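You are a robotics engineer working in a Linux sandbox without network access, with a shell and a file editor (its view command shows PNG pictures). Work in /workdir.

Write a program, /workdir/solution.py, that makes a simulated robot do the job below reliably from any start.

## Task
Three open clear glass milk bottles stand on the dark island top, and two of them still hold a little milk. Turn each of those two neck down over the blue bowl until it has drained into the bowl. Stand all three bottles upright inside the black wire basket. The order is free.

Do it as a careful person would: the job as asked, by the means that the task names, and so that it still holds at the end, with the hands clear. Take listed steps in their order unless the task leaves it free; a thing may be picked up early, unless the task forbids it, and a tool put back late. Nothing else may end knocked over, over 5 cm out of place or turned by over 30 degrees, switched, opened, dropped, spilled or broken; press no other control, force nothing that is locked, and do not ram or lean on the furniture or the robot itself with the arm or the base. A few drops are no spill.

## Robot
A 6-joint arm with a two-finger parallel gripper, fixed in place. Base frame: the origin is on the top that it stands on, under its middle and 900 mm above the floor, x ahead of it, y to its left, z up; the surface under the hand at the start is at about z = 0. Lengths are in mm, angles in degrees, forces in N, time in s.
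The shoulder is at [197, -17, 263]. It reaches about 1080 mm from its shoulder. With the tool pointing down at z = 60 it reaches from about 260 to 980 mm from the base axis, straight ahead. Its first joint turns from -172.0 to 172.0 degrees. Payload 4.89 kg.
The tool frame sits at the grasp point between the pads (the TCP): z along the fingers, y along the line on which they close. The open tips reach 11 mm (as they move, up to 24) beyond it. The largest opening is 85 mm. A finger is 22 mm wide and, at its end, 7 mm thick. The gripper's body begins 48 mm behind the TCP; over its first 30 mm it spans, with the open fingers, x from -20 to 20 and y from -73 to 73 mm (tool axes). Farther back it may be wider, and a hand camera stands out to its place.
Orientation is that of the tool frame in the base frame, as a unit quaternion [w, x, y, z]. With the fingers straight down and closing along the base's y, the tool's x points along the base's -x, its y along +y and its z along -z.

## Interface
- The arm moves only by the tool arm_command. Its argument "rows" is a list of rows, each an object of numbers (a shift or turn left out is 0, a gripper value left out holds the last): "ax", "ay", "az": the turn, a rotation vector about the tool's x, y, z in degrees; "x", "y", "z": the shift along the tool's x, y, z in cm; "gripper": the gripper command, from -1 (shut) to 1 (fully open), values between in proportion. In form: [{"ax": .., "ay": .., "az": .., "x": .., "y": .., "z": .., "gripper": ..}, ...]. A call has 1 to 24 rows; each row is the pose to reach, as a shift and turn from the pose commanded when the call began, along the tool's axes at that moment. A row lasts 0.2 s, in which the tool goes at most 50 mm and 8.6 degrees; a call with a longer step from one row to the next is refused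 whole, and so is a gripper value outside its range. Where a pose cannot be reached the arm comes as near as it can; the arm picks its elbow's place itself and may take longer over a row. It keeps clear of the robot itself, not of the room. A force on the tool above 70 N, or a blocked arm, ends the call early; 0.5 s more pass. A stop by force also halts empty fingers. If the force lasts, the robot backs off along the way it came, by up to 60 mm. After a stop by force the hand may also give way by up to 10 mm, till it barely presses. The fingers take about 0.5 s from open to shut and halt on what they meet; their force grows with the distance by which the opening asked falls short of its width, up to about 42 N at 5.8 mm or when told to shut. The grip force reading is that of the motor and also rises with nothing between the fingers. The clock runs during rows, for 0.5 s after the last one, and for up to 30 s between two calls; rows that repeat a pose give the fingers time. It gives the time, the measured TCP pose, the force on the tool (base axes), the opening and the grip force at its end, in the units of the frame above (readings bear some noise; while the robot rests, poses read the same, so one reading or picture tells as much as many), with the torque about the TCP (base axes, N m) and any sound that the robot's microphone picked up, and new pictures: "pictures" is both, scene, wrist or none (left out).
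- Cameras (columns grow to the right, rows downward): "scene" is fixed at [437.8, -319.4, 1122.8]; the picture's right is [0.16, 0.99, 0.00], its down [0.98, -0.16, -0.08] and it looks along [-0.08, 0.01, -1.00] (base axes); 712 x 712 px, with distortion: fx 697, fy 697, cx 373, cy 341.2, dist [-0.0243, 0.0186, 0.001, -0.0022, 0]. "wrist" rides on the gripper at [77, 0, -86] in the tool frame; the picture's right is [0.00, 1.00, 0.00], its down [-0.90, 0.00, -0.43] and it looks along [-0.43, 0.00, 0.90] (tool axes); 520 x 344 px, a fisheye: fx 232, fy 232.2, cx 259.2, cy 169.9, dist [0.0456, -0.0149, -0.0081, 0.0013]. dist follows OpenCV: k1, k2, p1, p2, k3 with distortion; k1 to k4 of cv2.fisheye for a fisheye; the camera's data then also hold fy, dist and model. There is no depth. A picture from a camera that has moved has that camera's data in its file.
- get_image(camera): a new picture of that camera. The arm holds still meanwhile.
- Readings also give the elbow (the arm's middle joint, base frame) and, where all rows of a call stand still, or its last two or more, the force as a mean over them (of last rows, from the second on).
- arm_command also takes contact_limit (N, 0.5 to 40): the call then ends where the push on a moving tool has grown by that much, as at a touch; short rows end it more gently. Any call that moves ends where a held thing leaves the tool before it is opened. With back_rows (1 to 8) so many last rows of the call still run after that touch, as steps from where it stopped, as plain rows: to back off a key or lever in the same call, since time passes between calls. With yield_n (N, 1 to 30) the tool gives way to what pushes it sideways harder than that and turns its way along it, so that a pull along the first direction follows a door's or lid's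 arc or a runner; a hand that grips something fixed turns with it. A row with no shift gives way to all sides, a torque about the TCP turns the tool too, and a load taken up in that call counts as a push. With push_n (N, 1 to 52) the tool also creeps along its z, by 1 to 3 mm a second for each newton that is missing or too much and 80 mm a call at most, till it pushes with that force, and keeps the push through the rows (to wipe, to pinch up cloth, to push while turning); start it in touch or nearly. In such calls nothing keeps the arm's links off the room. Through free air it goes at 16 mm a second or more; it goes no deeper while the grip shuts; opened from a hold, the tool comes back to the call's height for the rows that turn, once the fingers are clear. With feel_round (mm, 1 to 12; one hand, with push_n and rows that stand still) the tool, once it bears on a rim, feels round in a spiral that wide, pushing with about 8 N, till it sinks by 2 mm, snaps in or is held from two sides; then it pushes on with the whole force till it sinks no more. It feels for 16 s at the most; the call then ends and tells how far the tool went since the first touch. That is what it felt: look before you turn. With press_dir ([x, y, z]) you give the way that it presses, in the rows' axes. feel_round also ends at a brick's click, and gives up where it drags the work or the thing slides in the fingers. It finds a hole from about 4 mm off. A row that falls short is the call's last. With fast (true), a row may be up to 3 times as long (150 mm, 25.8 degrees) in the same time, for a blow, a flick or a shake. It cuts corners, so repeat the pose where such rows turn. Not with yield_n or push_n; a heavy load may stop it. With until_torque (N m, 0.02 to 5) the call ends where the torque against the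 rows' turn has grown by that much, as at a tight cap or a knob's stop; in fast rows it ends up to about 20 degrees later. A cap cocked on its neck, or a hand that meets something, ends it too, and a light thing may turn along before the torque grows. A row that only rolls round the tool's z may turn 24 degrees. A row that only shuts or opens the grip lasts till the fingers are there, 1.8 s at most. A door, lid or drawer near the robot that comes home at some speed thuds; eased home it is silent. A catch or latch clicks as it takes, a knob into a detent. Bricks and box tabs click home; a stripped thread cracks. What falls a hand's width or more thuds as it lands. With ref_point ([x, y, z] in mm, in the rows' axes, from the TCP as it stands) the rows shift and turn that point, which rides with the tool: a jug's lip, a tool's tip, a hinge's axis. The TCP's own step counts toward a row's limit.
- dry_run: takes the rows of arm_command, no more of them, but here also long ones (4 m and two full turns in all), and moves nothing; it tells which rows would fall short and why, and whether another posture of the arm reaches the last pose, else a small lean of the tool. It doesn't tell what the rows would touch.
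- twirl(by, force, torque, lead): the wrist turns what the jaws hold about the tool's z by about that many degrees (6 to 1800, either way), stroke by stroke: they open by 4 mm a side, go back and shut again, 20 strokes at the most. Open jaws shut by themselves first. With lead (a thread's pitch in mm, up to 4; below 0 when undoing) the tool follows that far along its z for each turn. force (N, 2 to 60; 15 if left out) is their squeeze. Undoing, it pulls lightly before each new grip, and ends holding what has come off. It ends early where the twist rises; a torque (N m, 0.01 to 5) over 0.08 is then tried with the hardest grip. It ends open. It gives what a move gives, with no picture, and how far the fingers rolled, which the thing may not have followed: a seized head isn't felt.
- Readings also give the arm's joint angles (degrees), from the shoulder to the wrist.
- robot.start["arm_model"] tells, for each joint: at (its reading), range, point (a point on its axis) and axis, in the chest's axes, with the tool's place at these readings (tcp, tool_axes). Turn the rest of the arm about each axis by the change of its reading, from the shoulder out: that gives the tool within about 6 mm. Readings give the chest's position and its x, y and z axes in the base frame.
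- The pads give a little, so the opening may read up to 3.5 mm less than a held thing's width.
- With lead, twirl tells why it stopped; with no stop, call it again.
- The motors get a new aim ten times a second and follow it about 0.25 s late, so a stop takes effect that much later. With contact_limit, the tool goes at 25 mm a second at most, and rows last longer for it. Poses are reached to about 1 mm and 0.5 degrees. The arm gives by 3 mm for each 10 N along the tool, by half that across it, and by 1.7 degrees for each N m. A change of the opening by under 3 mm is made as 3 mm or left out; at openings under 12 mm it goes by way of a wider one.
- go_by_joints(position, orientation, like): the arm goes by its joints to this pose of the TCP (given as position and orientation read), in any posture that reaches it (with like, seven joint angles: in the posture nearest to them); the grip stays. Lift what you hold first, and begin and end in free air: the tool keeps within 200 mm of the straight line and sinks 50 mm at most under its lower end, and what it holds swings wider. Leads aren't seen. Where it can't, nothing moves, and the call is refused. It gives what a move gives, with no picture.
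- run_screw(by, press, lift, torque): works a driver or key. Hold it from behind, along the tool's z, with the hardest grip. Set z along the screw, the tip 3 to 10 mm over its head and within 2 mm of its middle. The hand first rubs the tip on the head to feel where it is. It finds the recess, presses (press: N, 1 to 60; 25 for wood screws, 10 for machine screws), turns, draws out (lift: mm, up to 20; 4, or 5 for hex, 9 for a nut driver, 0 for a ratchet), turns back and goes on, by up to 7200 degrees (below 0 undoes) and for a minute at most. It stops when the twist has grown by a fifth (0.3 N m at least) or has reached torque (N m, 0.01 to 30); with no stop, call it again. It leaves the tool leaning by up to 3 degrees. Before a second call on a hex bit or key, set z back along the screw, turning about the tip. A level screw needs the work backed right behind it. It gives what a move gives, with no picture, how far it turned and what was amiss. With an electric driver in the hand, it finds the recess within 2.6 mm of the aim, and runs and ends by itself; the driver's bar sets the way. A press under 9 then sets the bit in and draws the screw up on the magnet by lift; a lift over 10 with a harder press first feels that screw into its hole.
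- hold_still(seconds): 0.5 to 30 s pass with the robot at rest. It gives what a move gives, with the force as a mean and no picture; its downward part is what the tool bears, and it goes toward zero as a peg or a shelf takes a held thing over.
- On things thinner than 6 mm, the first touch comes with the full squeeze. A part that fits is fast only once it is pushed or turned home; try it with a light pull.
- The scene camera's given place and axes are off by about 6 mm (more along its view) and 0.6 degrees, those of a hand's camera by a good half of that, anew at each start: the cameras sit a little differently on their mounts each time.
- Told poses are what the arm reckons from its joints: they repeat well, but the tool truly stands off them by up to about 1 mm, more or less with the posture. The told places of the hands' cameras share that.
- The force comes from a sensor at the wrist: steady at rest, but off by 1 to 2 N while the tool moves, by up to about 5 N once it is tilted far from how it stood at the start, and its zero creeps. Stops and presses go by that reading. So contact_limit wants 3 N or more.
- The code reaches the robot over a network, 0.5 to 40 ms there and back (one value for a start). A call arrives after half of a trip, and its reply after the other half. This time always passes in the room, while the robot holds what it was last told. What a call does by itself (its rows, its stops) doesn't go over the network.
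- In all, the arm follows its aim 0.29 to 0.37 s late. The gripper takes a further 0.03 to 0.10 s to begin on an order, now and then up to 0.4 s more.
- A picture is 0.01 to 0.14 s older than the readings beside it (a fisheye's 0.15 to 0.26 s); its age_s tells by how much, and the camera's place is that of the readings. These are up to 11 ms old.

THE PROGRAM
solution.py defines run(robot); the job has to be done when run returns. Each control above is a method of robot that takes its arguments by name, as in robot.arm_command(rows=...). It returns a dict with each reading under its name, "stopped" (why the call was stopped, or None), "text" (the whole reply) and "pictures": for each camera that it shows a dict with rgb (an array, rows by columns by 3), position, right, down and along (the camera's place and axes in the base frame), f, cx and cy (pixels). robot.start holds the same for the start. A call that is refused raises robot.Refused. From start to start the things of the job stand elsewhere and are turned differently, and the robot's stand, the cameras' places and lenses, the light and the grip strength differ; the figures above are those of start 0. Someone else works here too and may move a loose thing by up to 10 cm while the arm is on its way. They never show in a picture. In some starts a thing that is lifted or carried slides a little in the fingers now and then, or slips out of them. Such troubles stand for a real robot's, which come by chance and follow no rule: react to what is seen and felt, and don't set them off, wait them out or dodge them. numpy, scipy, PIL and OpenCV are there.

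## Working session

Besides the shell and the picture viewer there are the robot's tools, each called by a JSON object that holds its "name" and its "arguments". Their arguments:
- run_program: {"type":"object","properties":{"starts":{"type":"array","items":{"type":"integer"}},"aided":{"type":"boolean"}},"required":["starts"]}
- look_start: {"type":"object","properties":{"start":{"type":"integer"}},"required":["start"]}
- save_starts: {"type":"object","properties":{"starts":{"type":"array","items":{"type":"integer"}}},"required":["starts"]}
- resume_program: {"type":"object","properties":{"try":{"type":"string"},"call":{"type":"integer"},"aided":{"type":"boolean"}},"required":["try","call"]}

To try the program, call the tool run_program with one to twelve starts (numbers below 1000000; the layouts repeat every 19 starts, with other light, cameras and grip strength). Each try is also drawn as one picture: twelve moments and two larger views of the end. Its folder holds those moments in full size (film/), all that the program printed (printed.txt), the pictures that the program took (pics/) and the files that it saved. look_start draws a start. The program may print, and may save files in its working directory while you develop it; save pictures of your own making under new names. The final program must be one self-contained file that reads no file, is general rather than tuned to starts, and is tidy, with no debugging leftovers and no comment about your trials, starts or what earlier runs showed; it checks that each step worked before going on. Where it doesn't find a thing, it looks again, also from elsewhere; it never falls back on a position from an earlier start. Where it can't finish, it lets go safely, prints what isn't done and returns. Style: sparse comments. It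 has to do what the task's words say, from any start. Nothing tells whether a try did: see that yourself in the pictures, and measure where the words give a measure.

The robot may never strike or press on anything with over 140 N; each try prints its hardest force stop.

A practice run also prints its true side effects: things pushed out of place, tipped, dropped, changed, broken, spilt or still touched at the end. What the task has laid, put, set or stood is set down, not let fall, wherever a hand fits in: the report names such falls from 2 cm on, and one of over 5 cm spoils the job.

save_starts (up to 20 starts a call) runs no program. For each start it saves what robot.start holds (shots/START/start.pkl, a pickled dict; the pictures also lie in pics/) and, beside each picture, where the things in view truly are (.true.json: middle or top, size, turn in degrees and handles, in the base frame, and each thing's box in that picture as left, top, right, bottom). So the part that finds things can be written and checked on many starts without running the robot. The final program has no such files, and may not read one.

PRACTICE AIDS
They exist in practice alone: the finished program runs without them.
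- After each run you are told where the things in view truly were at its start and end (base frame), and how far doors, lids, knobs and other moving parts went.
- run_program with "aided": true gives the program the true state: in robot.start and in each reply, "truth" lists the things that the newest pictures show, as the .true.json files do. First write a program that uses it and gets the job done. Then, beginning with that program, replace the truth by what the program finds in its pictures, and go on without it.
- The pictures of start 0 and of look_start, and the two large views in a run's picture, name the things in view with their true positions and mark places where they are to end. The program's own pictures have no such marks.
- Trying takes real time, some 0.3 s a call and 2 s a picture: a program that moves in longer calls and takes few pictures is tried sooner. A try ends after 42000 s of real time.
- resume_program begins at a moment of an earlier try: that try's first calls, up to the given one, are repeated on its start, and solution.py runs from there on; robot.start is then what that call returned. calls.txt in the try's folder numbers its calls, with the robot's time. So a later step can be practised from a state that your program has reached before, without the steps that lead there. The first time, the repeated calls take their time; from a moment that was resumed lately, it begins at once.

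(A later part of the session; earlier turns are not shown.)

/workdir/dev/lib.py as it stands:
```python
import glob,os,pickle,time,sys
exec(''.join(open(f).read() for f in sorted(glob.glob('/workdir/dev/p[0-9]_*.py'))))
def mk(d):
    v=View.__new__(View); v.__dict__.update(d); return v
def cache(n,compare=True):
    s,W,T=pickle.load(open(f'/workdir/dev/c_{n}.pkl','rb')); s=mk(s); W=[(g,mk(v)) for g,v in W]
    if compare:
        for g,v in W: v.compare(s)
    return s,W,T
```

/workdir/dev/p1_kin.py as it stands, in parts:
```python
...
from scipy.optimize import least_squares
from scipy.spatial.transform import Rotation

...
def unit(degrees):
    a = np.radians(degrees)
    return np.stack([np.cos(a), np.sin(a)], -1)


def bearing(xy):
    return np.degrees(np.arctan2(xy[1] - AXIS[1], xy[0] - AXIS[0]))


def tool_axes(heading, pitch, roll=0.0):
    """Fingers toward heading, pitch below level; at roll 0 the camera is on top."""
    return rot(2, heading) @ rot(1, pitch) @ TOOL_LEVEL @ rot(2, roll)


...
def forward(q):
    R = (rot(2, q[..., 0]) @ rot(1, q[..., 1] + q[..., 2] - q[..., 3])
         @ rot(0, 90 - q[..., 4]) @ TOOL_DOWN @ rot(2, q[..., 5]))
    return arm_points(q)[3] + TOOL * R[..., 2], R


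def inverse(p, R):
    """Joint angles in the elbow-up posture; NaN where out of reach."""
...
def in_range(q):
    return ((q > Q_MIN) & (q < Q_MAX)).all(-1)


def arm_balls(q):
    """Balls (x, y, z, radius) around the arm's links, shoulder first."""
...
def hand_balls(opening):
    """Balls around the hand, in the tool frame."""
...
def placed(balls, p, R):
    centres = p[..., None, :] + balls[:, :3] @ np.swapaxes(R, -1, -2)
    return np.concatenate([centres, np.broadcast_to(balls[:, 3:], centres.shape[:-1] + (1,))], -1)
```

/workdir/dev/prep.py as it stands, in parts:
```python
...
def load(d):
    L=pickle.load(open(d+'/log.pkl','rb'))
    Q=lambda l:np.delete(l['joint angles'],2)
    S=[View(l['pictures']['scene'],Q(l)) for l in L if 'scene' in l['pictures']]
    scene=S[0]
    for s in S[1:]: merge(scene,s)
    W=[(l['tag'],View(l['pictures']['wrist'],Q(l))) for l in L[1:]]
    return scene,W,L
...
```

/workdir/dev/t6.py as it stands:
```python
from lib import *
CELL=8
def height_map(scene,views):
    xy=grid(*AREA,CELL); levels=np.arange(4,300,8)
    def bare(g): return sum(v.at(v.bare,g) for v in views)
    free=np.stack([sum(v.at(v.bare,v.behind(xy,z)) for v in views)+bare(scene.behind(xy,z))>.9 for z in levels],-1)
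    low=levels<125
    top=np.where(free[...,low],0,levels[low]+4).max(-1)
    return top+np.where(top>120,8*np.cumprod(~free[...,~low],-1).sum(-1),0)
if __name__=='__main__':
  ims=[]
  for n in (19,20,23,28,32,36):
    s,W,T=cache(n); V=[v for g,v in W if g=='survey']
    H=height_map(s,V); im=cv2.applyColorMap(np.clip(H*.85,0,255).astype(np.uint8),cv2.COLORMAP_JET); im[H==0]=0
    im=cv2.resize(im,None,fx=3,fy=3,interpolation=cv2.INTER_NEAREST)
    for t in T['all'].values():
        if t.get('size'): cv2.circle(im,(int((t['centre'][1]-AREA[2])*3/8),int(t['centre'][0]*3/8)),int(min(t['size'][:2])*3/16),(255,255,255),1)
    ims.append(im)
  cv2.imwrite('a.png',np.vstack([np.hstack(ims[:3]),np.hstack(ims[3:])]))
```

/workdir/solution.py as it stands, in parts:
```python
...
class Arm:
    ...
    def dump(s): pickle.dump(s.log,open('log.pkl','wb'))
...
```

View /workdir/dev/a.png

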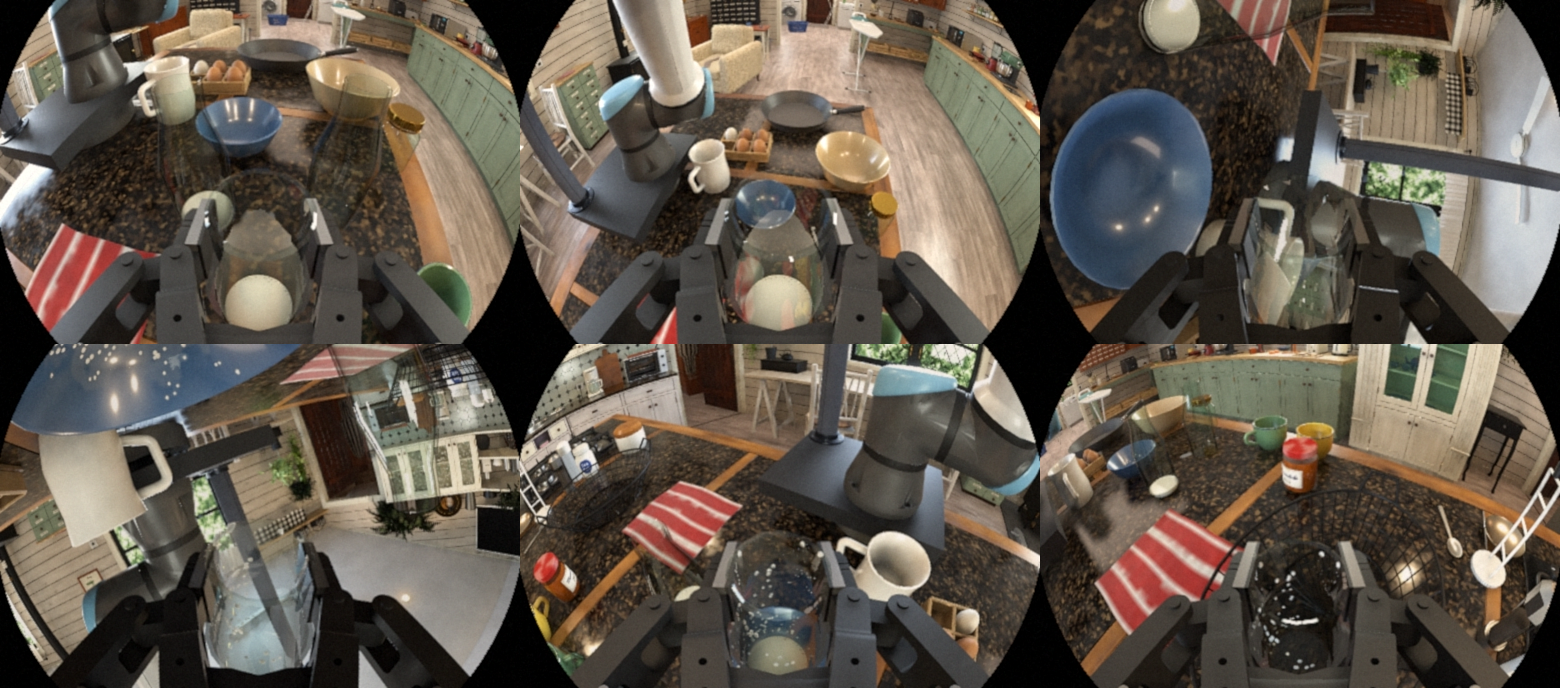

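```bash
cd /workdir/dev
cat > p4_arm.py <<'EOF'
# --------------------------------------------------------------------- motion

def pose(c):
    """TCP position and axes for (x, y, z, heading, pitch, roll)."""
    c = np.asarray(c, float)
    return c[..., :3], tool_axes(c[..., 3], c[..., 4], c[..., 5])


def between(stops, count=40):
    stops = np.asarray(stops, float)
    return np.concatenate([np.linspace(a, b, count, endpoint=False) for a, b in zip(stops, stops[1:])] + [stops[-1:]])


class Arm:
    def __init__(self, robot):
        self.robot, self.grip = robot, 1.0
        self.read(robot.start)
        self.aim = self.p, self.R

    def read(self, reply):
        self.reply = reply
        self.p = np.array(reply["position"], float)
        self.R = Rotation.from_quat(np.roll(reply["orientation"], -1)).as_matrix()
        self.q = np.delete(np.array(reply["joint angles"], float), 2)
        self.width = reply["gripper_width"]

    def send(self, ps, Rs, **options):
        p0, R0 = self.aim
        shifts, turns = (ps - p0) @ R0 / 10, Rotation.from_matrix(R0.T @ Rs).as_rotvec(degrees=True)
        rows = [dict(zip(("x", "y", "z", "ax", "ay", "az", "gripper"), map(float, (*s, *t, self.grip))))
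                for s, t in zip(shifts, turns)]
        self.read(self.robot.arm_command(rows=rows, **options))
        self.aim = (self.p, self.R) if self.reply["stopped"] else (ps[-1], Rs[-1])
        return self.reply["stopped"]

    def follow(self, ps, Rs, step=42, turn=7, **options):
        """Run along a dense path at up to step (mm) and turn (degrees) a row; returns why it stopped, if it did."""
        ps, Rs = np.concatenate([self.aim[0][None], ps]), np.concatenate([self.aim[1][None], Rs])
        turns = Rotation.from_matrix(Rs)
        rows = np.maximum(np.linalg.norm(np.diff(ps, axis=0), axis=1) / step,
                          np.degrees((turns[:-1].inv() * turns[1:]).magnitude()) / turn)
        rows = np.r_[0, np.cumsum(rows + 1e-6)]
        ease = np.minimum(np.arange(np.ceil(rows[-1]) + 2) + 1, 3)
        ease = np.cumsum(np.minimum(ease, ease[::-1]))
        at = np.minimum(ease / ease[-1] * rows[-1], rows[-1])
        ps, Rs = np.stack([np.interp(at, rows, a) for a in ps.T], 1), Slerp(rows, turns)(at).as_matrix()
        for part in np.array_split(np.arange(len(at)), -(-len(at) // 24)):
            stopped = self.send(ps[part], Rs[part], **options)
            if stopped:
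                return stopped

    def stay(self, rows=1, **options):
        return self.send(np.tile(self.aim[0], (rows, 1)), np.tile(self.aim[1], (rows, 1, 1)), **options)

    def set_opening(self, width):
        self.grip = float(np.clip(width / 42.5 - 1, -1, 1))
        self.stay()


EOF
sed -i 's/from scipy.spatial.transform import Rotation$/from scipy.spatial.transform import Rotation, Slerp/' p1_kin.py
cat > ex6.py <<'EOF'
import pickle
def run(robot):
    A=Arm(robot); T=robot.start['truth']; log=[]
    B=[np.array(t['centre'][:2]) for t in T if 'bottle' in t['name']]
    obs=[(t['centre'][0],t['centre'][1],max(t['size'][:2])/2,t['centre'][2]+t['size'][2]/2) for t in T if t.get('size') and 'centre' in t and 'basket' not in t['name']]
    def clear(balls,b):
        O=np.array([o for o in obs if np.hypot(o[0]-b[0],o[1]-b[1])>5])
        h=np.linalg.norm(balls[...,None,:2]-O[:,:2],axis=-1)-O[:,2]; v=balls[...,None,2]-O[:,3]
        return min((np.where((h>0)&(v>0),np.hypot(h,v),np.maximum(h,v))-balls[...,None,3]).min(),(balls[...,2]-balls[...,3]).min()-60)
    def J(c): return A.follow(*forward(between([inverse(*A.aim),inverse(*pose(c))])))
    def st(tag):
        A.stay(pictures='wrist'); t=min([t for t in A.reply['truth'] if 'bottle' in t['name'] and 'centre' in t],key=lambda t:np.linalg.norm(np.array(t['centre'])-A.p))
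        d=A.R.T@(np.array(t['centre'])-A.p); log.append((tag,A.reply['clock'],A.width,A.reply['finger_force'],d,t['tilt'],t['foot_top_z'],A.p[2],np.linalg.norm(np.array(t['centre'][:2])-b)))
    for i,(zg,g) in enumerate(((174,25),(95,22),(176,80))):
        b=B[i]; best=None
        for h in range(60,271,10):
            c=np.r_[b,zg,bearing(b)+h,g,0]; path=between([c+[0,0,200,0,0,0],c],4); q=inverse(*pose(path))
            if not in_range(q).all() or not in_range(inverse(*pose(between([c+[0,0,230,-25,0,0],c+[0,0,230,25,0,0]],8)))).all(): continue
            s=min(clear(placed(hand_balls(85),*pose(path)),b),clear(arm_balls(q),b),25)-abs(h-150)*.02
            if best is None or s>best[0]: best=s,c
        if best is None or best[0]<3: print('skip',i,best); continue
        c=best[1]; back=np.r_[-70*unit(c[3])*(g<50),20,0,0,0]; up=np.r_[0,0,230,0,0,0]
        J(c+back+up); A.follow(*pose([c+back])); st(f'pre{i}'); A.follow(*pose([c]),step=15); A.set_opening(0); A.stay(2); st(f'shut{i}')
        for k,d in enumerate([[0,0,30,0,0,0],up,up+[-60,0,0,25,0,0],up+[0,60,0,-25,0,0],up+[0,-60,0,25,0,0],up+[-60,0,0,-25,0,0],up+[0,60,0,25,0,0],up+[0,-60,0,-25,0,0],up,[0,0,35,0,0,0]]):
            s=A.follow(*pose(between([c+(prev if k else 0),c+d]))); prev=np.array(d,float); st(f'm{i}')
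            if s: print('STOP',i,k,s,A.reply['text'][-300:]); break
        else: A.follow(*pose([c-[0,0,5,0,0,0]]),step=4,contact_limit=5); st(f'down{i}')
        A.set_opening(85); A.follow(*pose([c+back+up]))
        if s: break
    pickle.dump(log,open('log.pkl','wb'))
EOF
cat p1_kin.py p4_arm.py ex6.py > ../solution.py
```

```text
(no output)
```

{"name": "run_program", "arguments": {"starts": [0,1,2,3,4,5,6,7,8,9,10,11], "aided": true}}

```text
start 0: the program ran to its end; ended at 159 s after 93 calls; force stops 0; side effects: none; picture: runs/009_start0/film.png
truly, at the start (base frame, mm): capped milk bottle middle [383.0, -194.0, 95.0], turned -90.0 degrees; soup bowl middle [390.0, -35.0, 30.0], turned 106.0 degrees; wire basket top [325.0, -610.0, 4.0], turned -180.0 degrees; capped milk bottle middle [470.0, -300.0, 95.0], turned -180.0 degrees; capped milk bottle middle [541.0, -160.0, 95.0], turned 82.0 degrees; dish cloth middle [248.0, -372.0, 1.0], its own corners [[350.0, -260.0, 3.0], [142.0, -269.0, 1.0], [150.0, -478.0, 1.0], [358.0, -469.0, 2.0]], 100% lying open; wire basket middle [325.0, -610.0, 52.0], turned -180.0 degrees
truly, at the end (base frame, mm): capped milk bottle middle [384.0, -192.0, 95.0], turned -90.0 degrees; soup bowl middle [390.0, -35.0, 30.0], turned 106.0 degrees; wire basket top [325.0, -610.0, 4.0], turned -180.0 degrees; capped milk bottle middle [462.0, -282.0, 95.0], turned -179.0 degrees; capped milk bottle middle [539.0, -162.0, 95.0], turned 79.0 degrees; jar lid middle [660.0, -30.0, 99.0], turned -180.0 degrees; empty jar middle [660.0, -30.0, 52.0], turned -180.0 degrees; breakfast cup middle [634.0, -294.0, 33.0], turned 160.0 degrees

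start 1: the program ran to its end; ended at 152 s after 93 calls; force stops 0; side effects: none; picture: runs/009_start1/film.png
truly, at the start (base frame, mm): capped milk bottle middle [270.0, 184.0, 95.0], turned 141.0 degrees; soup bowl middle [205.0, 347.0, 30.0], turned -135.0 degrees; wire basket top [575.0, -248.0, 4.0], turned -141.0 degrees; capped milk bottle middle [498.0, 139.0, 95.0], turned 42.0 degrees; capped milk bottle middle [454.0, 274.0, 95.0], turned 48.0 degrees; jar lid middle [452.0, 481.0, 99.0], turned -135.0 degrees; batter bowl middle [290.0, 559.0, 46.0], turned -135.0 degrees; egg middle [64.0, 393.0, 36.0], turned -131.0 degrees; milk jug middle [97.0, 208.0, 60.0], turned -55.0 degrees; egg middle [30.0, 354.0, 36.0], turned -131.0 degrees; empty jar middle [452.0, 481.0, 52.0], turned -135.0 degrees; egg middle [25.0, 428.0, 36.0], turned -131.0 degrees; egg middle [-9.0, 388.0, 36.0], turned -131.0 degrees; small egg rack middle [11.0, 371.0, 18.0], turned -131.0 degrees
truly, at the end (base frame, mm): capped milk bottle middle [270.0, 183.0, 95.0], turned 141.0 degrees; soup bowl middle [205.0, 347.0, 30.0], turned -135.0 degrees; wire basket top [575.0, -248.0, 4.0], turned -141.0 degrees; capped milk bottle middle [490.0, 143.0, 95.0], turned 43.0 degrees; capped milk bottle middle [454.0, 273.0, 95.0], turned 48.0 degrees; jar lid middle [452.0, 481.0, 99.0], turned -135.0 degrees; breakfast cup middle [621.0, 276.0, 33.0], turned -155.0 degrees; empty jar middle [452.0, 481.0, 52.0], turned -135.0 degrees

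start 2: the program ran to its end; ended at 144 s after 93 calls; force stops 0; side effects: none; picture: runs/009_start2/film.png
truly, at the start (base frame, mm): capped milk bottle middle [381.0, -118.0, 95.0], turned -177.0 degrees; soup bowl middle [397.0, 15.0, 30.0], turned -85.0 degrees; wire basket top [337.0, -646.0, 4.0], turned -179.0 degrees; capped milk bottle middle [409.0, -353.0, 95.0], turned -3.0 degrees; capped milk bottle middle [569.0, -180.0, 95.0], turned -174.0 degrees; dish cloth middle [248.0, -372.0, 1.0], its own corners [[350.0, -260.0, 3.0], [142.0, -269.0, 1.0], [150.0, -478.0, 1.0], [358.0, -469.0, 2.0]], 100% lying open
truly, at the end (base frame, mm): capped milk bottle middle [381.0, -118.0, 95.0], turned -171.0 degrees; soup bowl middle [397.0, 15.0, 30.0], turned -85.0 degrees; wire basket top [337.0, -646.0, 4.0], turned -179.0 degrees; capped milk bottle middle [407.0, -343.0, 95.0], turned -8.0 degrees; capped milk bottle middle [568.0, -180.0, 95.0], turned -171.0 degrees; jar lid middle [660.0, -30.0, 99.0], turned -180.0 degrees; breakfast cup middle [634.0, -294.0, 33.0], turned 160.0 degrees; empty jar middle [660.0, -30.0, 52.0], turned -180.0 degrees
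truly, parts that move: pepper mill top turns from 0 (shut) to 360 (open) degrees: -0 at the start, -0 to -0 on the way, -0 at the end

start 3: the program ran to its end; ended at 158 s after 93 calls; force stops 0; side effects: none; picture: runs/009_start3/film.png
truly, at the start (base frame, mm): capped milk bottle middle [346.0, -218.0, 95.0], turned -2.0 degrees; soup bowl middle [381.0, -21.0, 30.0], turned -84.0 degrees; wire basket top [325.0, -610.0, 4.0], turned -180.0 degrees; capped milk bottle middle [406.0, -309.0, 95.0], turned 89.0 degrees; capped milk bottle middle [657.0, -136.0, 95.0], turned -175.0 degrees; preserve jar middle [540.0, -450.0, 46.0], turned -110.0 degrees; wire basket middle [325.0, -610.0, 52.0], turned -180.0 degrees; breakfast cup middle [643.0, -424.0, 33.0], turned -165.0 degrees; dish cloth middle [248.0, -372.0, 1.0], its own corners [[350.0, -260.0, 3.0], [142.0, -269.0, 1.0], [150.0, -478.0, 1.0], [358.0, -469.0, 2.0]], 100% lying open; breakfast cup middle [634.0, -294.0, 33.0], turned 160.0 degrees
truly, at the end (base frame, mm): capped milk bottle middle [380.0, -220.0, 95.0], turned -19.0 degrees; soup bowl middle [381.0, -21.0, 30.0], turned -84.0 degrees; wire basket top [325.0, -610.0, 4.0], turned -180.0 degrees; capped milk bottle middle [406.0, -309.0, 95.0], turned 88.0 degrees; capped milk bottle middle [658.0, -136.0, 95.0], turned -175.0 degrees; jar lid middle [660.0, -30.0, 99.0], turned -180.0 degrees; empty jar middle [660.0, -30.0, 52.0], turned -180.0 degrees; breakfast cup middle [634.0, -294.0, 33.0], turned 160.0 degrees

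start 4: the program ran to its end; ended at 151 s after 93 calls; force stops 0; side effects: none; picture: runs/009_start4/film.png
truly, at the start (base frame, mm): capped milk bottle middle [568.0, -66.0, 95.0], turned -90.0 degrees; soup bowl middle [416.0, -195.0, 30.0], turned 61.0 degrees; wire basket top [325.0, -660.0, 4.0], turned -180.0 degrees; capped milk bottle middle [427.0, -400.0, 95.0], turned -177.0 degrees; capped milk bottle middle [591.0, -181.0, 95.0], turned -180.0 degrees; jar lid middle [660.0, -80.0, 99.0], turned -180.0 degrees; empty jar middle [660.0, -80.0, 52.0], turned -180.0 degrees; batter bowl middle [600.0, 90.0, 46.0], turned -180.0 degrees
truly, at the end (base frame, mm): capped milk bottle middle [568.0, -66.0, 95.0], turned -94.0 degrees; soup bowl middle [416.0, -195.0, 30.0], turned 61.0 degrees; wire basket top [325.0, -660.0, 4.0], turned -180.0 degrees; capped milk bottle middle [428.0, -399.0, 95.0], turned 180.0 degrees; capped milk bottle middle [591.0, -181.0, 95.0], turned -180.0 degrees; jar lid middle [660.0, -80.0, 99.0], turned -180.0 degrees; empty jar middle [660.0, -80.0, 52.0], turned -180.0 degrees; breakfast cup middle [634.0, -344.0, 33.0], turned 160.0 degrees
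truly, parts that move: pepper mill top turns from 0 (shut) to 360 (open) degrees: -0 at the start, -0 to -0 on the way, -0 at the end

start 5: the program ran to its end; ended at 154 s after 93 calls; force stops 0; side effects: none; picture: runs/009_start5/film.png
truly, at the start (base frame, mm): capped milk bottle middle [400.0, -200.0, 95.0], turned -180.0 degrees; soup bowl middle [381.0, -30.0, 30.0], turned 4.0 degrees; wire basket top [237.0, -668.0, 4.0], turned -178.0 degrees; capped milk bottle middle [470.0, -350.0, 95.0], turned -180.0 degrees; capped milk bottle middle [513.0, -123.0, 95.0], turned 9.0 degrees; preserve jar middle [540.0, -500.0, 46.0], turned -110.0 degrees; dish cloth middle [248.0, -422.0, 1.0], its own corners [[350.0, -310.0, 3.0], [142.0, -319.0, 1.0], [150.0, -528.0, 1.0], [358.0, -519.0, 2.0]], 100% lying open
truly, at the end (base frame, mm): capped milk bottle middle [401.0, -201.0, 95.0], turned 179.0 degrees; soup bowl middle [381.0, -30.0, 30.0], turned 4.0 degrees; wire basket top [237.0, -668.0, 4.0], turned -178.0 degrees; capped milk bottle middle [470.0, -350.0, 95.0], turned -180.0 degrees; capped milk bottle middle [514.0, -122.0, 95.0], turned 10.0 degrees; jar lid middle [660.0, -80.0, 99.0], turned -180.0 degrees; empty jar middle [660.0, -80.0, 52.0], turned -180.0 degrees; batter bowl middle [600.0, 90.0, 46.0], turned -180.0 degrees

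start 6: the program ran to its end; ended at 157 s after 93 calls; force stops 0; side effects: none; picture: runs/009_start6/film.png
truly, at the start (base frame, mm): capped milk bottle middle [400.0, -100.0, 95.0], turned -180.0 degrees; soup bowl middle [390.0, 100.0, 30.0], turned -180.0 degrees; wire basket top [325.0, -560.0, 4.0], turned -180.0 degrees; capped milk bottle middle [470.0, -250.0, 95.0], turned -180.0 degrees; capped milk bottle middle [494.0, -31.0, 95.0], turned -100.0 degrees; jar lid middle [660.0, 20.0, 99.0], turned -180.0 degrees; empty jar middle [660.0, 20.0, 52.0], turned -180.0 degrees; breakfast cup middle [634.0, -244.0, 33.0], turned 160.0 degrees; preserve jar middle [540.0, -400.0, 46.0], turned -110.0 degrees; breakfast cup middle [643.0, -374.0, 33.0], turned -165.0 degrees; batter bowl middle [600.0, 190.0, 46.0], turned -180.0 degrees
truly, at the end (base frame, mm): capped milk bottle middle [401.0, -97.0, 95.0], turned 176.0 degrees; soup bowl middle [390.0, 100.0, 30.0], turned -180.0 degrees; wire basket top [325.0, -560.0, 4.0], turned -180.0 degrees; capped milk bottle middle [471.0, -249.0, 95.0], turned 175.0 degrees; capped milk bottle middle [493.0, -31.0, 95.0], turned -94.0 degrees; jar lid middle [660.0, 20.0, 99.0], turned -180.0 degrees; empty jar middle [660.0, 20.0, 52.0], turned -180.0 degrees

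start 7: the program ran to its end; ended at 158 s after 93 calls; force stops 0; side effects: none; picture: runs/009_start7/film.png
truly, at the start (base frame, mm): capped milk bottle middle [455.0, -68.0, 95.0], turned -6.0 degrees; soup bowl middle [390.0, 100.0, 30.0], turned -180.0 degrees; wire basket top [325.0, -560.0, 4.0], turned -180.0 degrees; capped milk bottle middle [492.0, -237.0, 95.0], turned 5.0 degrees; capped milk bottle middle [581.0, -86.0, 95.0], turned -176.0 degrees; preserve jar middle [540.0, -400.0, 46.0], turned -110.0 degrees; dish cloth middle [248.0, -322.0, 1.0], its own corners [[350.0, -210.0, 3.0], [142.0, -219.0, 1.0], [150.0, -428.0, 1.0], [358.0, -419.0, 2.0]], 100% lying open; breakfast cup middle [634.0, -244.0, 33.0], turned 160.0 degrees; breakfast cup middle [643.0, -374.0, 33.0], turned -165.0 degrees; wire basket middle [325.0, -560.0, 52.0], turned -180.0 degrees
truly, at the end (base frame, mm): capped milk bottle middle [454.0, -68.0, 95.0], turned -5.0 degrees; soup bowl middle [390.0, 100.0, 30.0], turned -180.0 degrees; wire basket top [325.0, -560.0, 4.0], turned -180.0 degrees; capped milk bottle middle [492.0, -238.0, 95.0], turned 6.0 degrees; capped milk bottle middle [581.0, -86.0, 95.0], turned -176.0 degrees; jar lid middle [660.0, 20.0, 99.0], turned -180.0 degrees; empty jar middle [660.0, 20.0, 52.0], turned -180.0 degrees; breakfast cup middle [634.0, -244.0, 33.0], turned 160.0 degrees

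start 8: the program ran to its end; ended at 154 s after 93 calls; force stops 0; side effects: none; picture: runs/009_start8/film.png
truly, at the start (base frame, mm): capped milk bottle middle [558.0, -136.0, 95.0], turned 97.0 degrees; soup bowl middle [390.0, 50.0, 30.0], turned -180.0 degrees; wire basket top [447.0, -659.0, 4.0], turned -177.0 degrees; capped milk bottle middle [403.0, -385.0, 95.0], turned -3.0 degrees; capped milk bottle middle [527.0, -39.0, 95.0], turned 0.0 degrees; dish cloth middle [248.0, -372.0, 1.0], its own corners [[350.0, -260.0, 3.0], [142.0, -269.0, 1.0], [150.0, -478.0, 1.0], [358.0, -469.0, 2.0]], 100% lying open
truly, at the end (base frame, mm): capped milk bottle middle [559.0, -136.0, 95.0], turned 100.0 degrees; soup bowl middle [390.0, 50.0, 30.0], turned -180.0 degrees; wire basket top [447.0, -659.0, 4.0], turned -177.0 degrees; capped milk bottle middle [403.0, -384.0, 95.0], turned -9.0 degrees; capped milk bottle middle [527.0, -40.0, 95.0], turned -1.0 degrees; jar lid middle [660.0, -30.0, 99.0], turned -180.0 degrees; empty jar middle [660.0, -30.0, 52.0], turned -180.0 degrees; batter bowl middle [600.0, 140.0, 46.0], turned -180.0 degrees
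truly, parts that move: pepper mill top turns from 0 (shut) to 360 (open) degrees: -0 at the start, -0 to -0 on the way, -0 at the end

start 9: the program ran to its end; ended at 151 s after 93 calls; force stops 0; side effects: none; picture: runs/009_start9/film.png
truly, at the start (base frame, mm): capped milk bottle middle [549.0, -45.0, 95.0], turned 175.0 degrees; soup bowl middle [390.0, 50.0, 30.0], turned 180.0 degrees; wire basket top [254.0, -647.0, 4.0], turned 178.0 degrees; capped milk bottle middle [420.0, -322.0, 95.0], turned 91.0 degrees; capped milk bottle middle [635.0, -161.0, 95.0], turned -88.0 degrees; jar lid middle [660.0, -30.0, 99.0], turned 180.0 degrees; batter bowl middle [600.0, 140.0, 46.0], turned 180.0 degrees; egg middle [324.0, 183.0, 36.0], turned -176.0 degrees; egg middle [320.0, 234.0, 36.0], turned -176.0 degrees; egg middle [272.0, 179.0, 36.0], turned -176.0 degrees; milk jug middle [216.0, 28.0, 60.0], turned -100.0 degrees; empty jar middle [660.0, -30.0, 52.0], turned 180.0 degrees; egg middle [268.0, 231.0, 36.0], turned -176.0 degrees; small egg rack middle [270.0, 205.0, 18.0], turned -176.0 degrees; egg middle [216.0, 227.0, 36.0], turned -176.0 degrees
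truly, at the end (base frame, mm): capped milk bottle middle [549.0, -46.0, 95.0], turned 176.0 degrees; soup bowl middle [390.0, 50.0, 30.0], turned 180.0 degrees; wire basket top [254.0, -647.0, 4.0], turned 178.0 degrees; capped milk bottle middle [421.0, -321.0, 95.0], turned 90.0 degrees; capped milk bottle middle [634.0, -160.0, 95.0], turned -88.0 degrees; jar lid middle [660.0, -30.0, 99.0], turned 180.0 degrees; empty jar middle [660.0, -30.0, 52.0], turned 180.0 degrees; breakfast cup middle [634.0, -294.0, 33.0], turned 160.0 degrees

start 10: the program ran to its end; ended at 150 s after 93 calls; force stops 0; side effects: none; picture: runs/009_start10/film.png
truly, at the start (base frame, mm): capped milk bottle middle [420.0, -144.0, 95.0], turned 80.0 degrees; soup bowl middle [390.0, 100.0, 30.0], turned -180.0 degrees; wire basket top [325.0, -560.0, 4.0], turned -180.0 degrees; capped milk bottle middle [480.0, -282.0, 95.0], turned 81.0 degrees; capped milk bottle middle [530.0, -80.0, 95.0], turned -180.0 degrees; jar lid middle [660.0, 20.0, 99.0], turned -180.0 degrees; breakfast cup middle [634.0, -244.0, 33.0], turned 160.0 degrees; empty jar middle [660.0, 20.0, 52.0], turned -180.0 degrees; preserve jar middle [540.0, -400.0, 46.0], turned -110.0 degrees; breakfast cup middle [643.0, -374.0, 33.0], turned -165.0 degrees
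truly, at the end (base frame, mm): capped milk bottle middle [420.0, -144.0, 95.0], turned 80.0 degrees; soup bowl middle [390.0, 100.0, 30.0], turned -180.0 degrees; wire basket top [325.0, -560.0, 4.0], turned -180.0 degrees; capped milk bottle middle [482.0, -282.0, 95.0], turned 80.0 degrees; capped milk bottle middle [529.0, -80.0, 95.0], turned 180.0 degrees; jar lid middle [660.0, 20.0, 99.0], turned -180.0 degrees; empty jar middle [660.0, 20.0, 52.0], turned -180.0 degrees; breakfast cup middle [634.0, -244.0, 33.0], turned 160.0 degrees

start 11: the program ran to its end; ended at 146 s after 93 calls; force stops 0; side effects: none; picture: runs/009_start11/film.png
truly, at the start (base frame, mm): capped milk bottle middle [375.0, -85.0, 95.0], turned -89.0 degrees; soup bowl middle [390.0, 50.0, 30.0], turned -180.0 degrees; wire basket top [325.0, -610.0, 4.0], turned -180.0 degrees; capped milk bottle middle [421.0, -340.0, 95.0], turned 2.0 degrees; capped milk bottle middle [581.0, -136.0, 95.0], turned -5.0 degrees; batter bowl middle [600.0, 140.0, 46.0], turned -180.0 degrees; jar lid middle [660.0, -30.0, 99.0], turned -180.0 degrees; empty jar middle [660.0, -30.0, 52.0], turned -180.0 degrees; egg middle [324.0, 183.0, 36.0], turned -176.0 degrees; egg middle [320.0, 235.0, 36.0], turned -176.0 degrees
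truly, at the end (base frame, mm): capped milk bottle middle [375.0, -86.0, 95.0], turned -82.0 degrees; soup bowl middle [390.0, 50.0, 30.0], turned -180.0 degrees; wire basket top [325.0, -610.0, 4.0], turned -180.0 degrees; capped milk bottle middle [422.0, -340.0, 95.0], turned 1.0 degrees; capped milk bottle middle [579.0, -136.0, 95.0], turned -14.0 degrees; jar lid middle [660.0, -30.0, 99.0], turned -180.0 degrees; empty jar middle [660.0, -30.0, 52.0], turned -180.0 degrees; breakfast cup middle [634.0, -294.0, 33.0], turned 160.0 degrees
truly, parts that move: pepper mill top turns from 0 (shut) to 360 (open) degrees: -0 at the start, -0 to -0 on the way, -0 at the end
```

```bash
cd /workdir/dev; cat > t1.py <<'EOF'
import pickle,numpy as np
for n in range(12):
    L=pickle.load(open(f'../runs/009_start{n}/log.pkl','rb'))
    for i in range(3):
        R=[l for l in L if l[0][-1]==str(i)]
        if not R: continue
        d0=R[1][4]; sl=[round(float(np.linalg.norm(l[4]-d0))) for l in R[2:]]
        if max(sl)>1 or R[0][8]>1: print(n,i,'moved',round(R[0][8]),round(R[1][8]),'slide',sl,'d',(R[-2][4]-d0).round(),'tilt',max(l[5] for l in R),'w',R[1][2],R[-2][2],'F',R[1][3])
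EOF
python t1.py; cat ../runs/009_start*/printed.txt | head
```

```text
0 0 moved 0 0 slide [21, 22, 21, 21, 21, 21, 21, 21, 21, 21, 20] d [-18.  -1.  10.] tilt 1 w 43.5 43.5 F 41.1
0 1 moved 0 2 slide [0, 2, 3, 3, 2, 2, 2, 3, 2, 6, 6] d [-5. -0.  3.] tilt 10 w 68.0 68.0 F 41.5
0 2 moved 0 0 slide [0, 1, 1, 1, 1, 1, 1, 1, 4, 4, 3] d [-1. -2.  3.] tilt 1 w 45.6 43.5 F 41.1
2 0 moved 0 0 slide [0, 1, 0, 0, 1, 1, 1, 1, 1, 2, 2] d [-1. -0. -1.] tilt 1 w 43.1 42.3 F 31.5
2 1 moved 0 0 slide [1, 1, 1, 1, 1, 0, 1, 1, 2, 5, 5] d [-4.  0.  3.] tilt 6 w 70.0 68.0 F 31.5
2 2 moved 0 0 slide [0, 1, 1, 1, 1, 0, 2, 2, 2, 2, 2] d [-0. -1.  2.] tilt 0 w 45.1 43.7 F 31.5
4 0 moved 0 0 slide [1, 0, 1, 1, 0, 1, 1, 1, 1, 1, 2] d [-1. -1. -1.] tilt 0 w 43.2 42.8 F 44.5
6 0 moved 0 0 slide [1, 1, 1, 1, 1, 1, 5, 5, 5, 5, 5] d [-4. -1.  2.] tilt 2 w 41.6 40.3 F 32.8
6 1 moved 0 0 slide [0, 1, 1, 0, 0, 1, 1, 2, 2, 1, 1] d [-1.  0.  0.] tilt 0 w 73.3 72.5 F 32.6
6 2 moved 0 1 slide [3, 4, 4, 3, 4, 4, 4, 4, 4, 4, 4] d [-1. -1.  4.] tilt 1 w 45.1 42.0 F 32.5
8 1 moved 0 0 slide [2, 1, 2, 1, 1, 2, 1, 1, 1, 1, 1] d [ 0. -1.  1.] tilt 1 w 70.8 68.8 F 40.5
11 0 moved 0 0 slide [0, 4, 6, 7, 6, 6, 7, 6, 7, 7, 7] d [-6. -1.  2.] tilt 0 w 43.7 43.3 F 22.6
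11 2 moved 0 0 slide [1, 4, 4, 4, 5, 5, 5, 5, 6, 6, 6] d [-0. -1.  6.] tilt 1 w 45.9 42.5 F 22.1
```

```bash
cd /workdir/dev; cat > t1.py <<'EOF'
import pickle,numpy as np
np.set_printoptions(precision=0,suppress=True)
for n,i in ((0,0),(0,1),(1,1),(2,1),(3,0),(11,0)):
    L=pickle.load(open(f'../runs/009_start{n}/log.pkl','rb'))
    print(n,i,' | '.join(f"{l[1]:.0f}s w{l[2]} {l[4]} t{l[5]} f{l[6][0]:.0f}" for l in L if l[0][-1]==str(i)))
EOF
python t1.py; sed -n 1,14p ../runs/009_start3/calls.txt | cut -c1-150; ls ../runs/009_start3/pics | head -5;  ls ../runs/009_start3/film
```

```text
0 0 9s w85.2 [-61.   0. 105.] t0 f0 | 15s w43.5 [-72.   0.  34.] t0 f0 | 17s w43.5 [-90.   0.  44.] t0 f9 | 20s w43.5 [-91.  -1.  45.] t0 f208 | 23s w43.5 [-91.   0.  44.] t0 f208 | 27s w43.5 [-90.  -0.  44.] t0 f208 | 30s w43.5 [-91.  -1.  44.] t1 f208 | 34s w43.5 [-90.   0.  44.] t0 f208 | 38s w43.5 [-91.  -1.  45.] t1 f209 | 42s w43.5 [-91.  -0.  45.] t0 f209 | 44s w43.5 [-91.  -0.  45.] t0 f209 | 48s w43.5 [-90.  -1.  44.] t0 f13 | 50s w43.5 [-90.  -0.  44.] t0 f0
0 1 60s w85.2 [ 8.  1. 73.] t0 f0 | 66s w68.0 [-3. -0.  4.] t0 f0 | 69s w68.0 [-3. -0.  5.] t3 f24 | 72s w68.0 [-5. -0.  5.] t6 f219 | 75s w68.0 [-5. -0.  6.] t6 f219 | 78s w68.0 [-6. -0.  5.] t6 f219 | 82s w68.0 [-5. -0.  5.] t6 f219 | 86s w68.0 [-5.  0.  5.] t6 f219 | 89s w68.0 [-5.  0.  5.] t6 f219 | 93s w68.0 [-5.  0.  6.] t6 f219 | 96s w68.0 [-5. -0.  6.] t6 f219 | 99s w68.0 [-8. -0.  7.] t10 f18 | 102s w68.0 [-8. -0.  7.] t10 f-2
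1 1 57s w85.2 [ 8. -1. 72.] t0 f0 | 63s w72.5 [-3. -0.  4.] t0 f0 | 65s w72.5 [-3.  0.  3.] t4 f22 | 68s w72.5 [-3. -1.  4.] t4 f222 | 71s w72.5 [-2.  0.  4.] t4 f222 | 75s w72.5 [-3. -0.  4.] t4 f222 | 78s w72.5 [-3.  0.  3.] t4 f222 | 82s w72.5 [-3.  0.  4.] t4 f222 | 85s w72.5 [-2.  0.  4.] t4 f222 | 89s w72.5 [-3. -0.  3.] t4 f223 | 92s w72.5 [-3. -0.  4.] t4 f222 | 95s w72.5 [-2.  0.  4.] t4 f28 | 98s w72.5 [-3. -0.  3.] t4 f-1
2 1 54s w85.1 [ 8. -0. 72.] t0 f0 | 60s w70.0 [ 0. -0.  0.] t0 f0 | 62s w70.0 [ 1. -0.  1.] t0 f30 | 64s w70.0 [ 1. -0.  0.] t0 f230 | 67s w70.0 [ 1. -0.  0.] t0 f230 | 70s w70.0 [ 1. -0.  0.] t0 f230 | 74s w70.0 [ 1. -0.  1.] t0 f230 | 77s w70.0 [ 0. -0.  0.] t0 f230 | 81s w70.0 [ 1. -0.  1.] t0 f230 | 84s w69.7 [ 1. -0.  1.] t0 f230 | 87s w68.0 [-1.  0.  1.] t1 f227 | 89s w68.0 [-4. -0.  3.] t6 f26 | 93s w68.0 [-4.  0.  3.] t6 f-1
3 0 7s w85.3 [-60.   0. 106.] t0 f0 | 13s w42.8 [-72.  -0.  33.] t0 f0 | 15s w42.8 [-71.   0.  34.] t0 f30 | 18s w42.8 [-72.  -0.  34.] t0 f230 | 21s w42.8 [-71.  -0.  33.] t0 f230 | 24s w42.8 [-72.  -0.  33.] t0 f230 | 28s w42.8 [-71.  -0.  34.] t0 f230 | 31s w42.8 [-71.   0.  33.] t0 f231 | 35s w42.8 [-72.   1.  33.] t0 f230 | 39s w42.8 [-72.  -0.  33.] t0 f230 | 42s w42.8 [-72.   0.  33.] t0 f230 | 44s w42.8 [-71.   0.  34.] t0 f35 | 49s w42.8 [-72.   0.  33.] t0 f0
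11 0 6s w85.1 [-59.   0. 105.] t0 f0 | 12s w43.7 [-71.   0.  34.] t0 f0 | 14s w43.7 [-71.  -0.  34.] t0 f30 | 17s w43.7 [-75.  -0.  36.] t0 f226 | 20s w43.3 [-77.   0.  36.] t0 f224 | 23s w43.3 [-77.  -1.  36.] t0 f224 | 26s w43.3 [-77.  -0.  36.] t0 f224 | 30s w43.3 [-77.   0.  36.] t0 f224 | 33s w43.3 [-78.  -0.  36.] t0 f223 | 37s w43.3 [-77.  -0.  36.] t0 f224 | 39s w43.3 [-78.  -0.  36.] t0 f223 | 42s w43.3 [-77.  -0.  36.] t0 f29 | 46s w43.3 [-78.  -1.  36.] t0 f0
1 3.7 s arm_command
2 6.0 s arm_command
3 7.0 s arm_command
4 9.1 s arm_command
5 11.1 s arm_command
6 12.2 s arm_command
7 13.1 s arm_command
8 14.4 s arm_command
9 15.3 s arm_command
10 17.4 s arm_command
11 18.3 s arm_command
12 19.8 s arm_command
13 20.7 s arm_command
14 23.4 s arm_command
000_scene.json
000_scene.png
000_wrist.json
000_wrist.png
004_wrist.json
00_0s.png
01_11s.png
02_23s.png
03_44s.png
04_57s.png
05_68s.png
06_81s.png
07_95s.png
08_109s.png
09_129s.png
10_143s.png
11_158s.png
```

View /workdir/runs/009_start3/film.png

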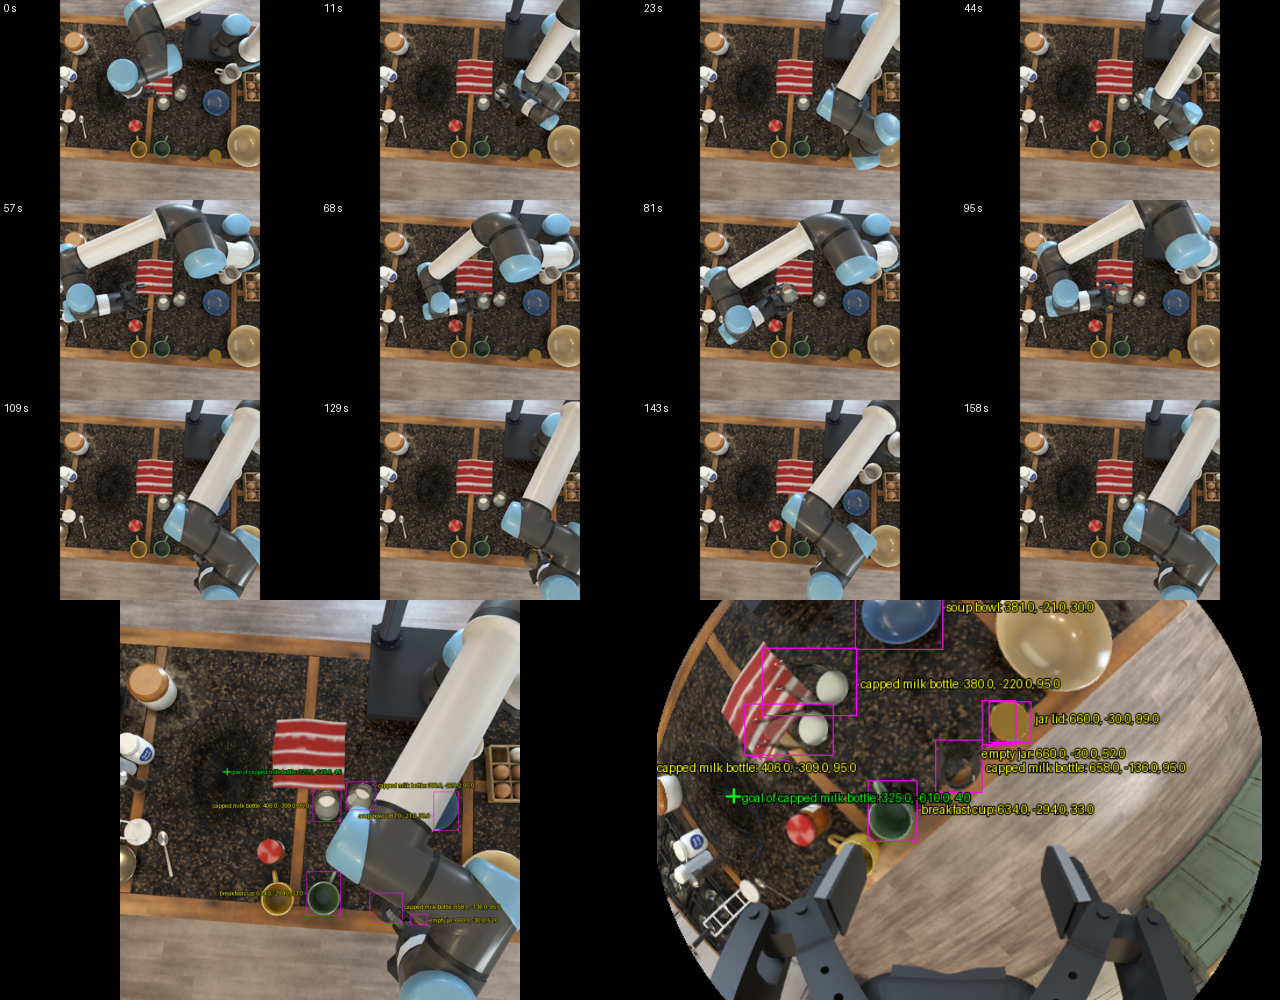

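```bash
cd /workdir/dev
cat > t1.py <<'EOF'
import cv2,glob,numpy as np
rows=[]
for n in (0,11,4):
    F=sorted(glob.glob(f'../runs/009_start{n}/pics/*wrist.png'))[2:]
    rows.append(np.hstack([cv2.resize(cv2.imread(F[k])[130:344,170:350],None,fx=2,fy=2,interpolation=cv2.INTER_CUBIC) for k in (0,1,2,4,10)]))
cv2.imwrite('a.png',np.clip(np.vstack(rows)*1.5,0,255).astype(np.uint8))
EOF
python t1.py
```

```text
(no output)
```

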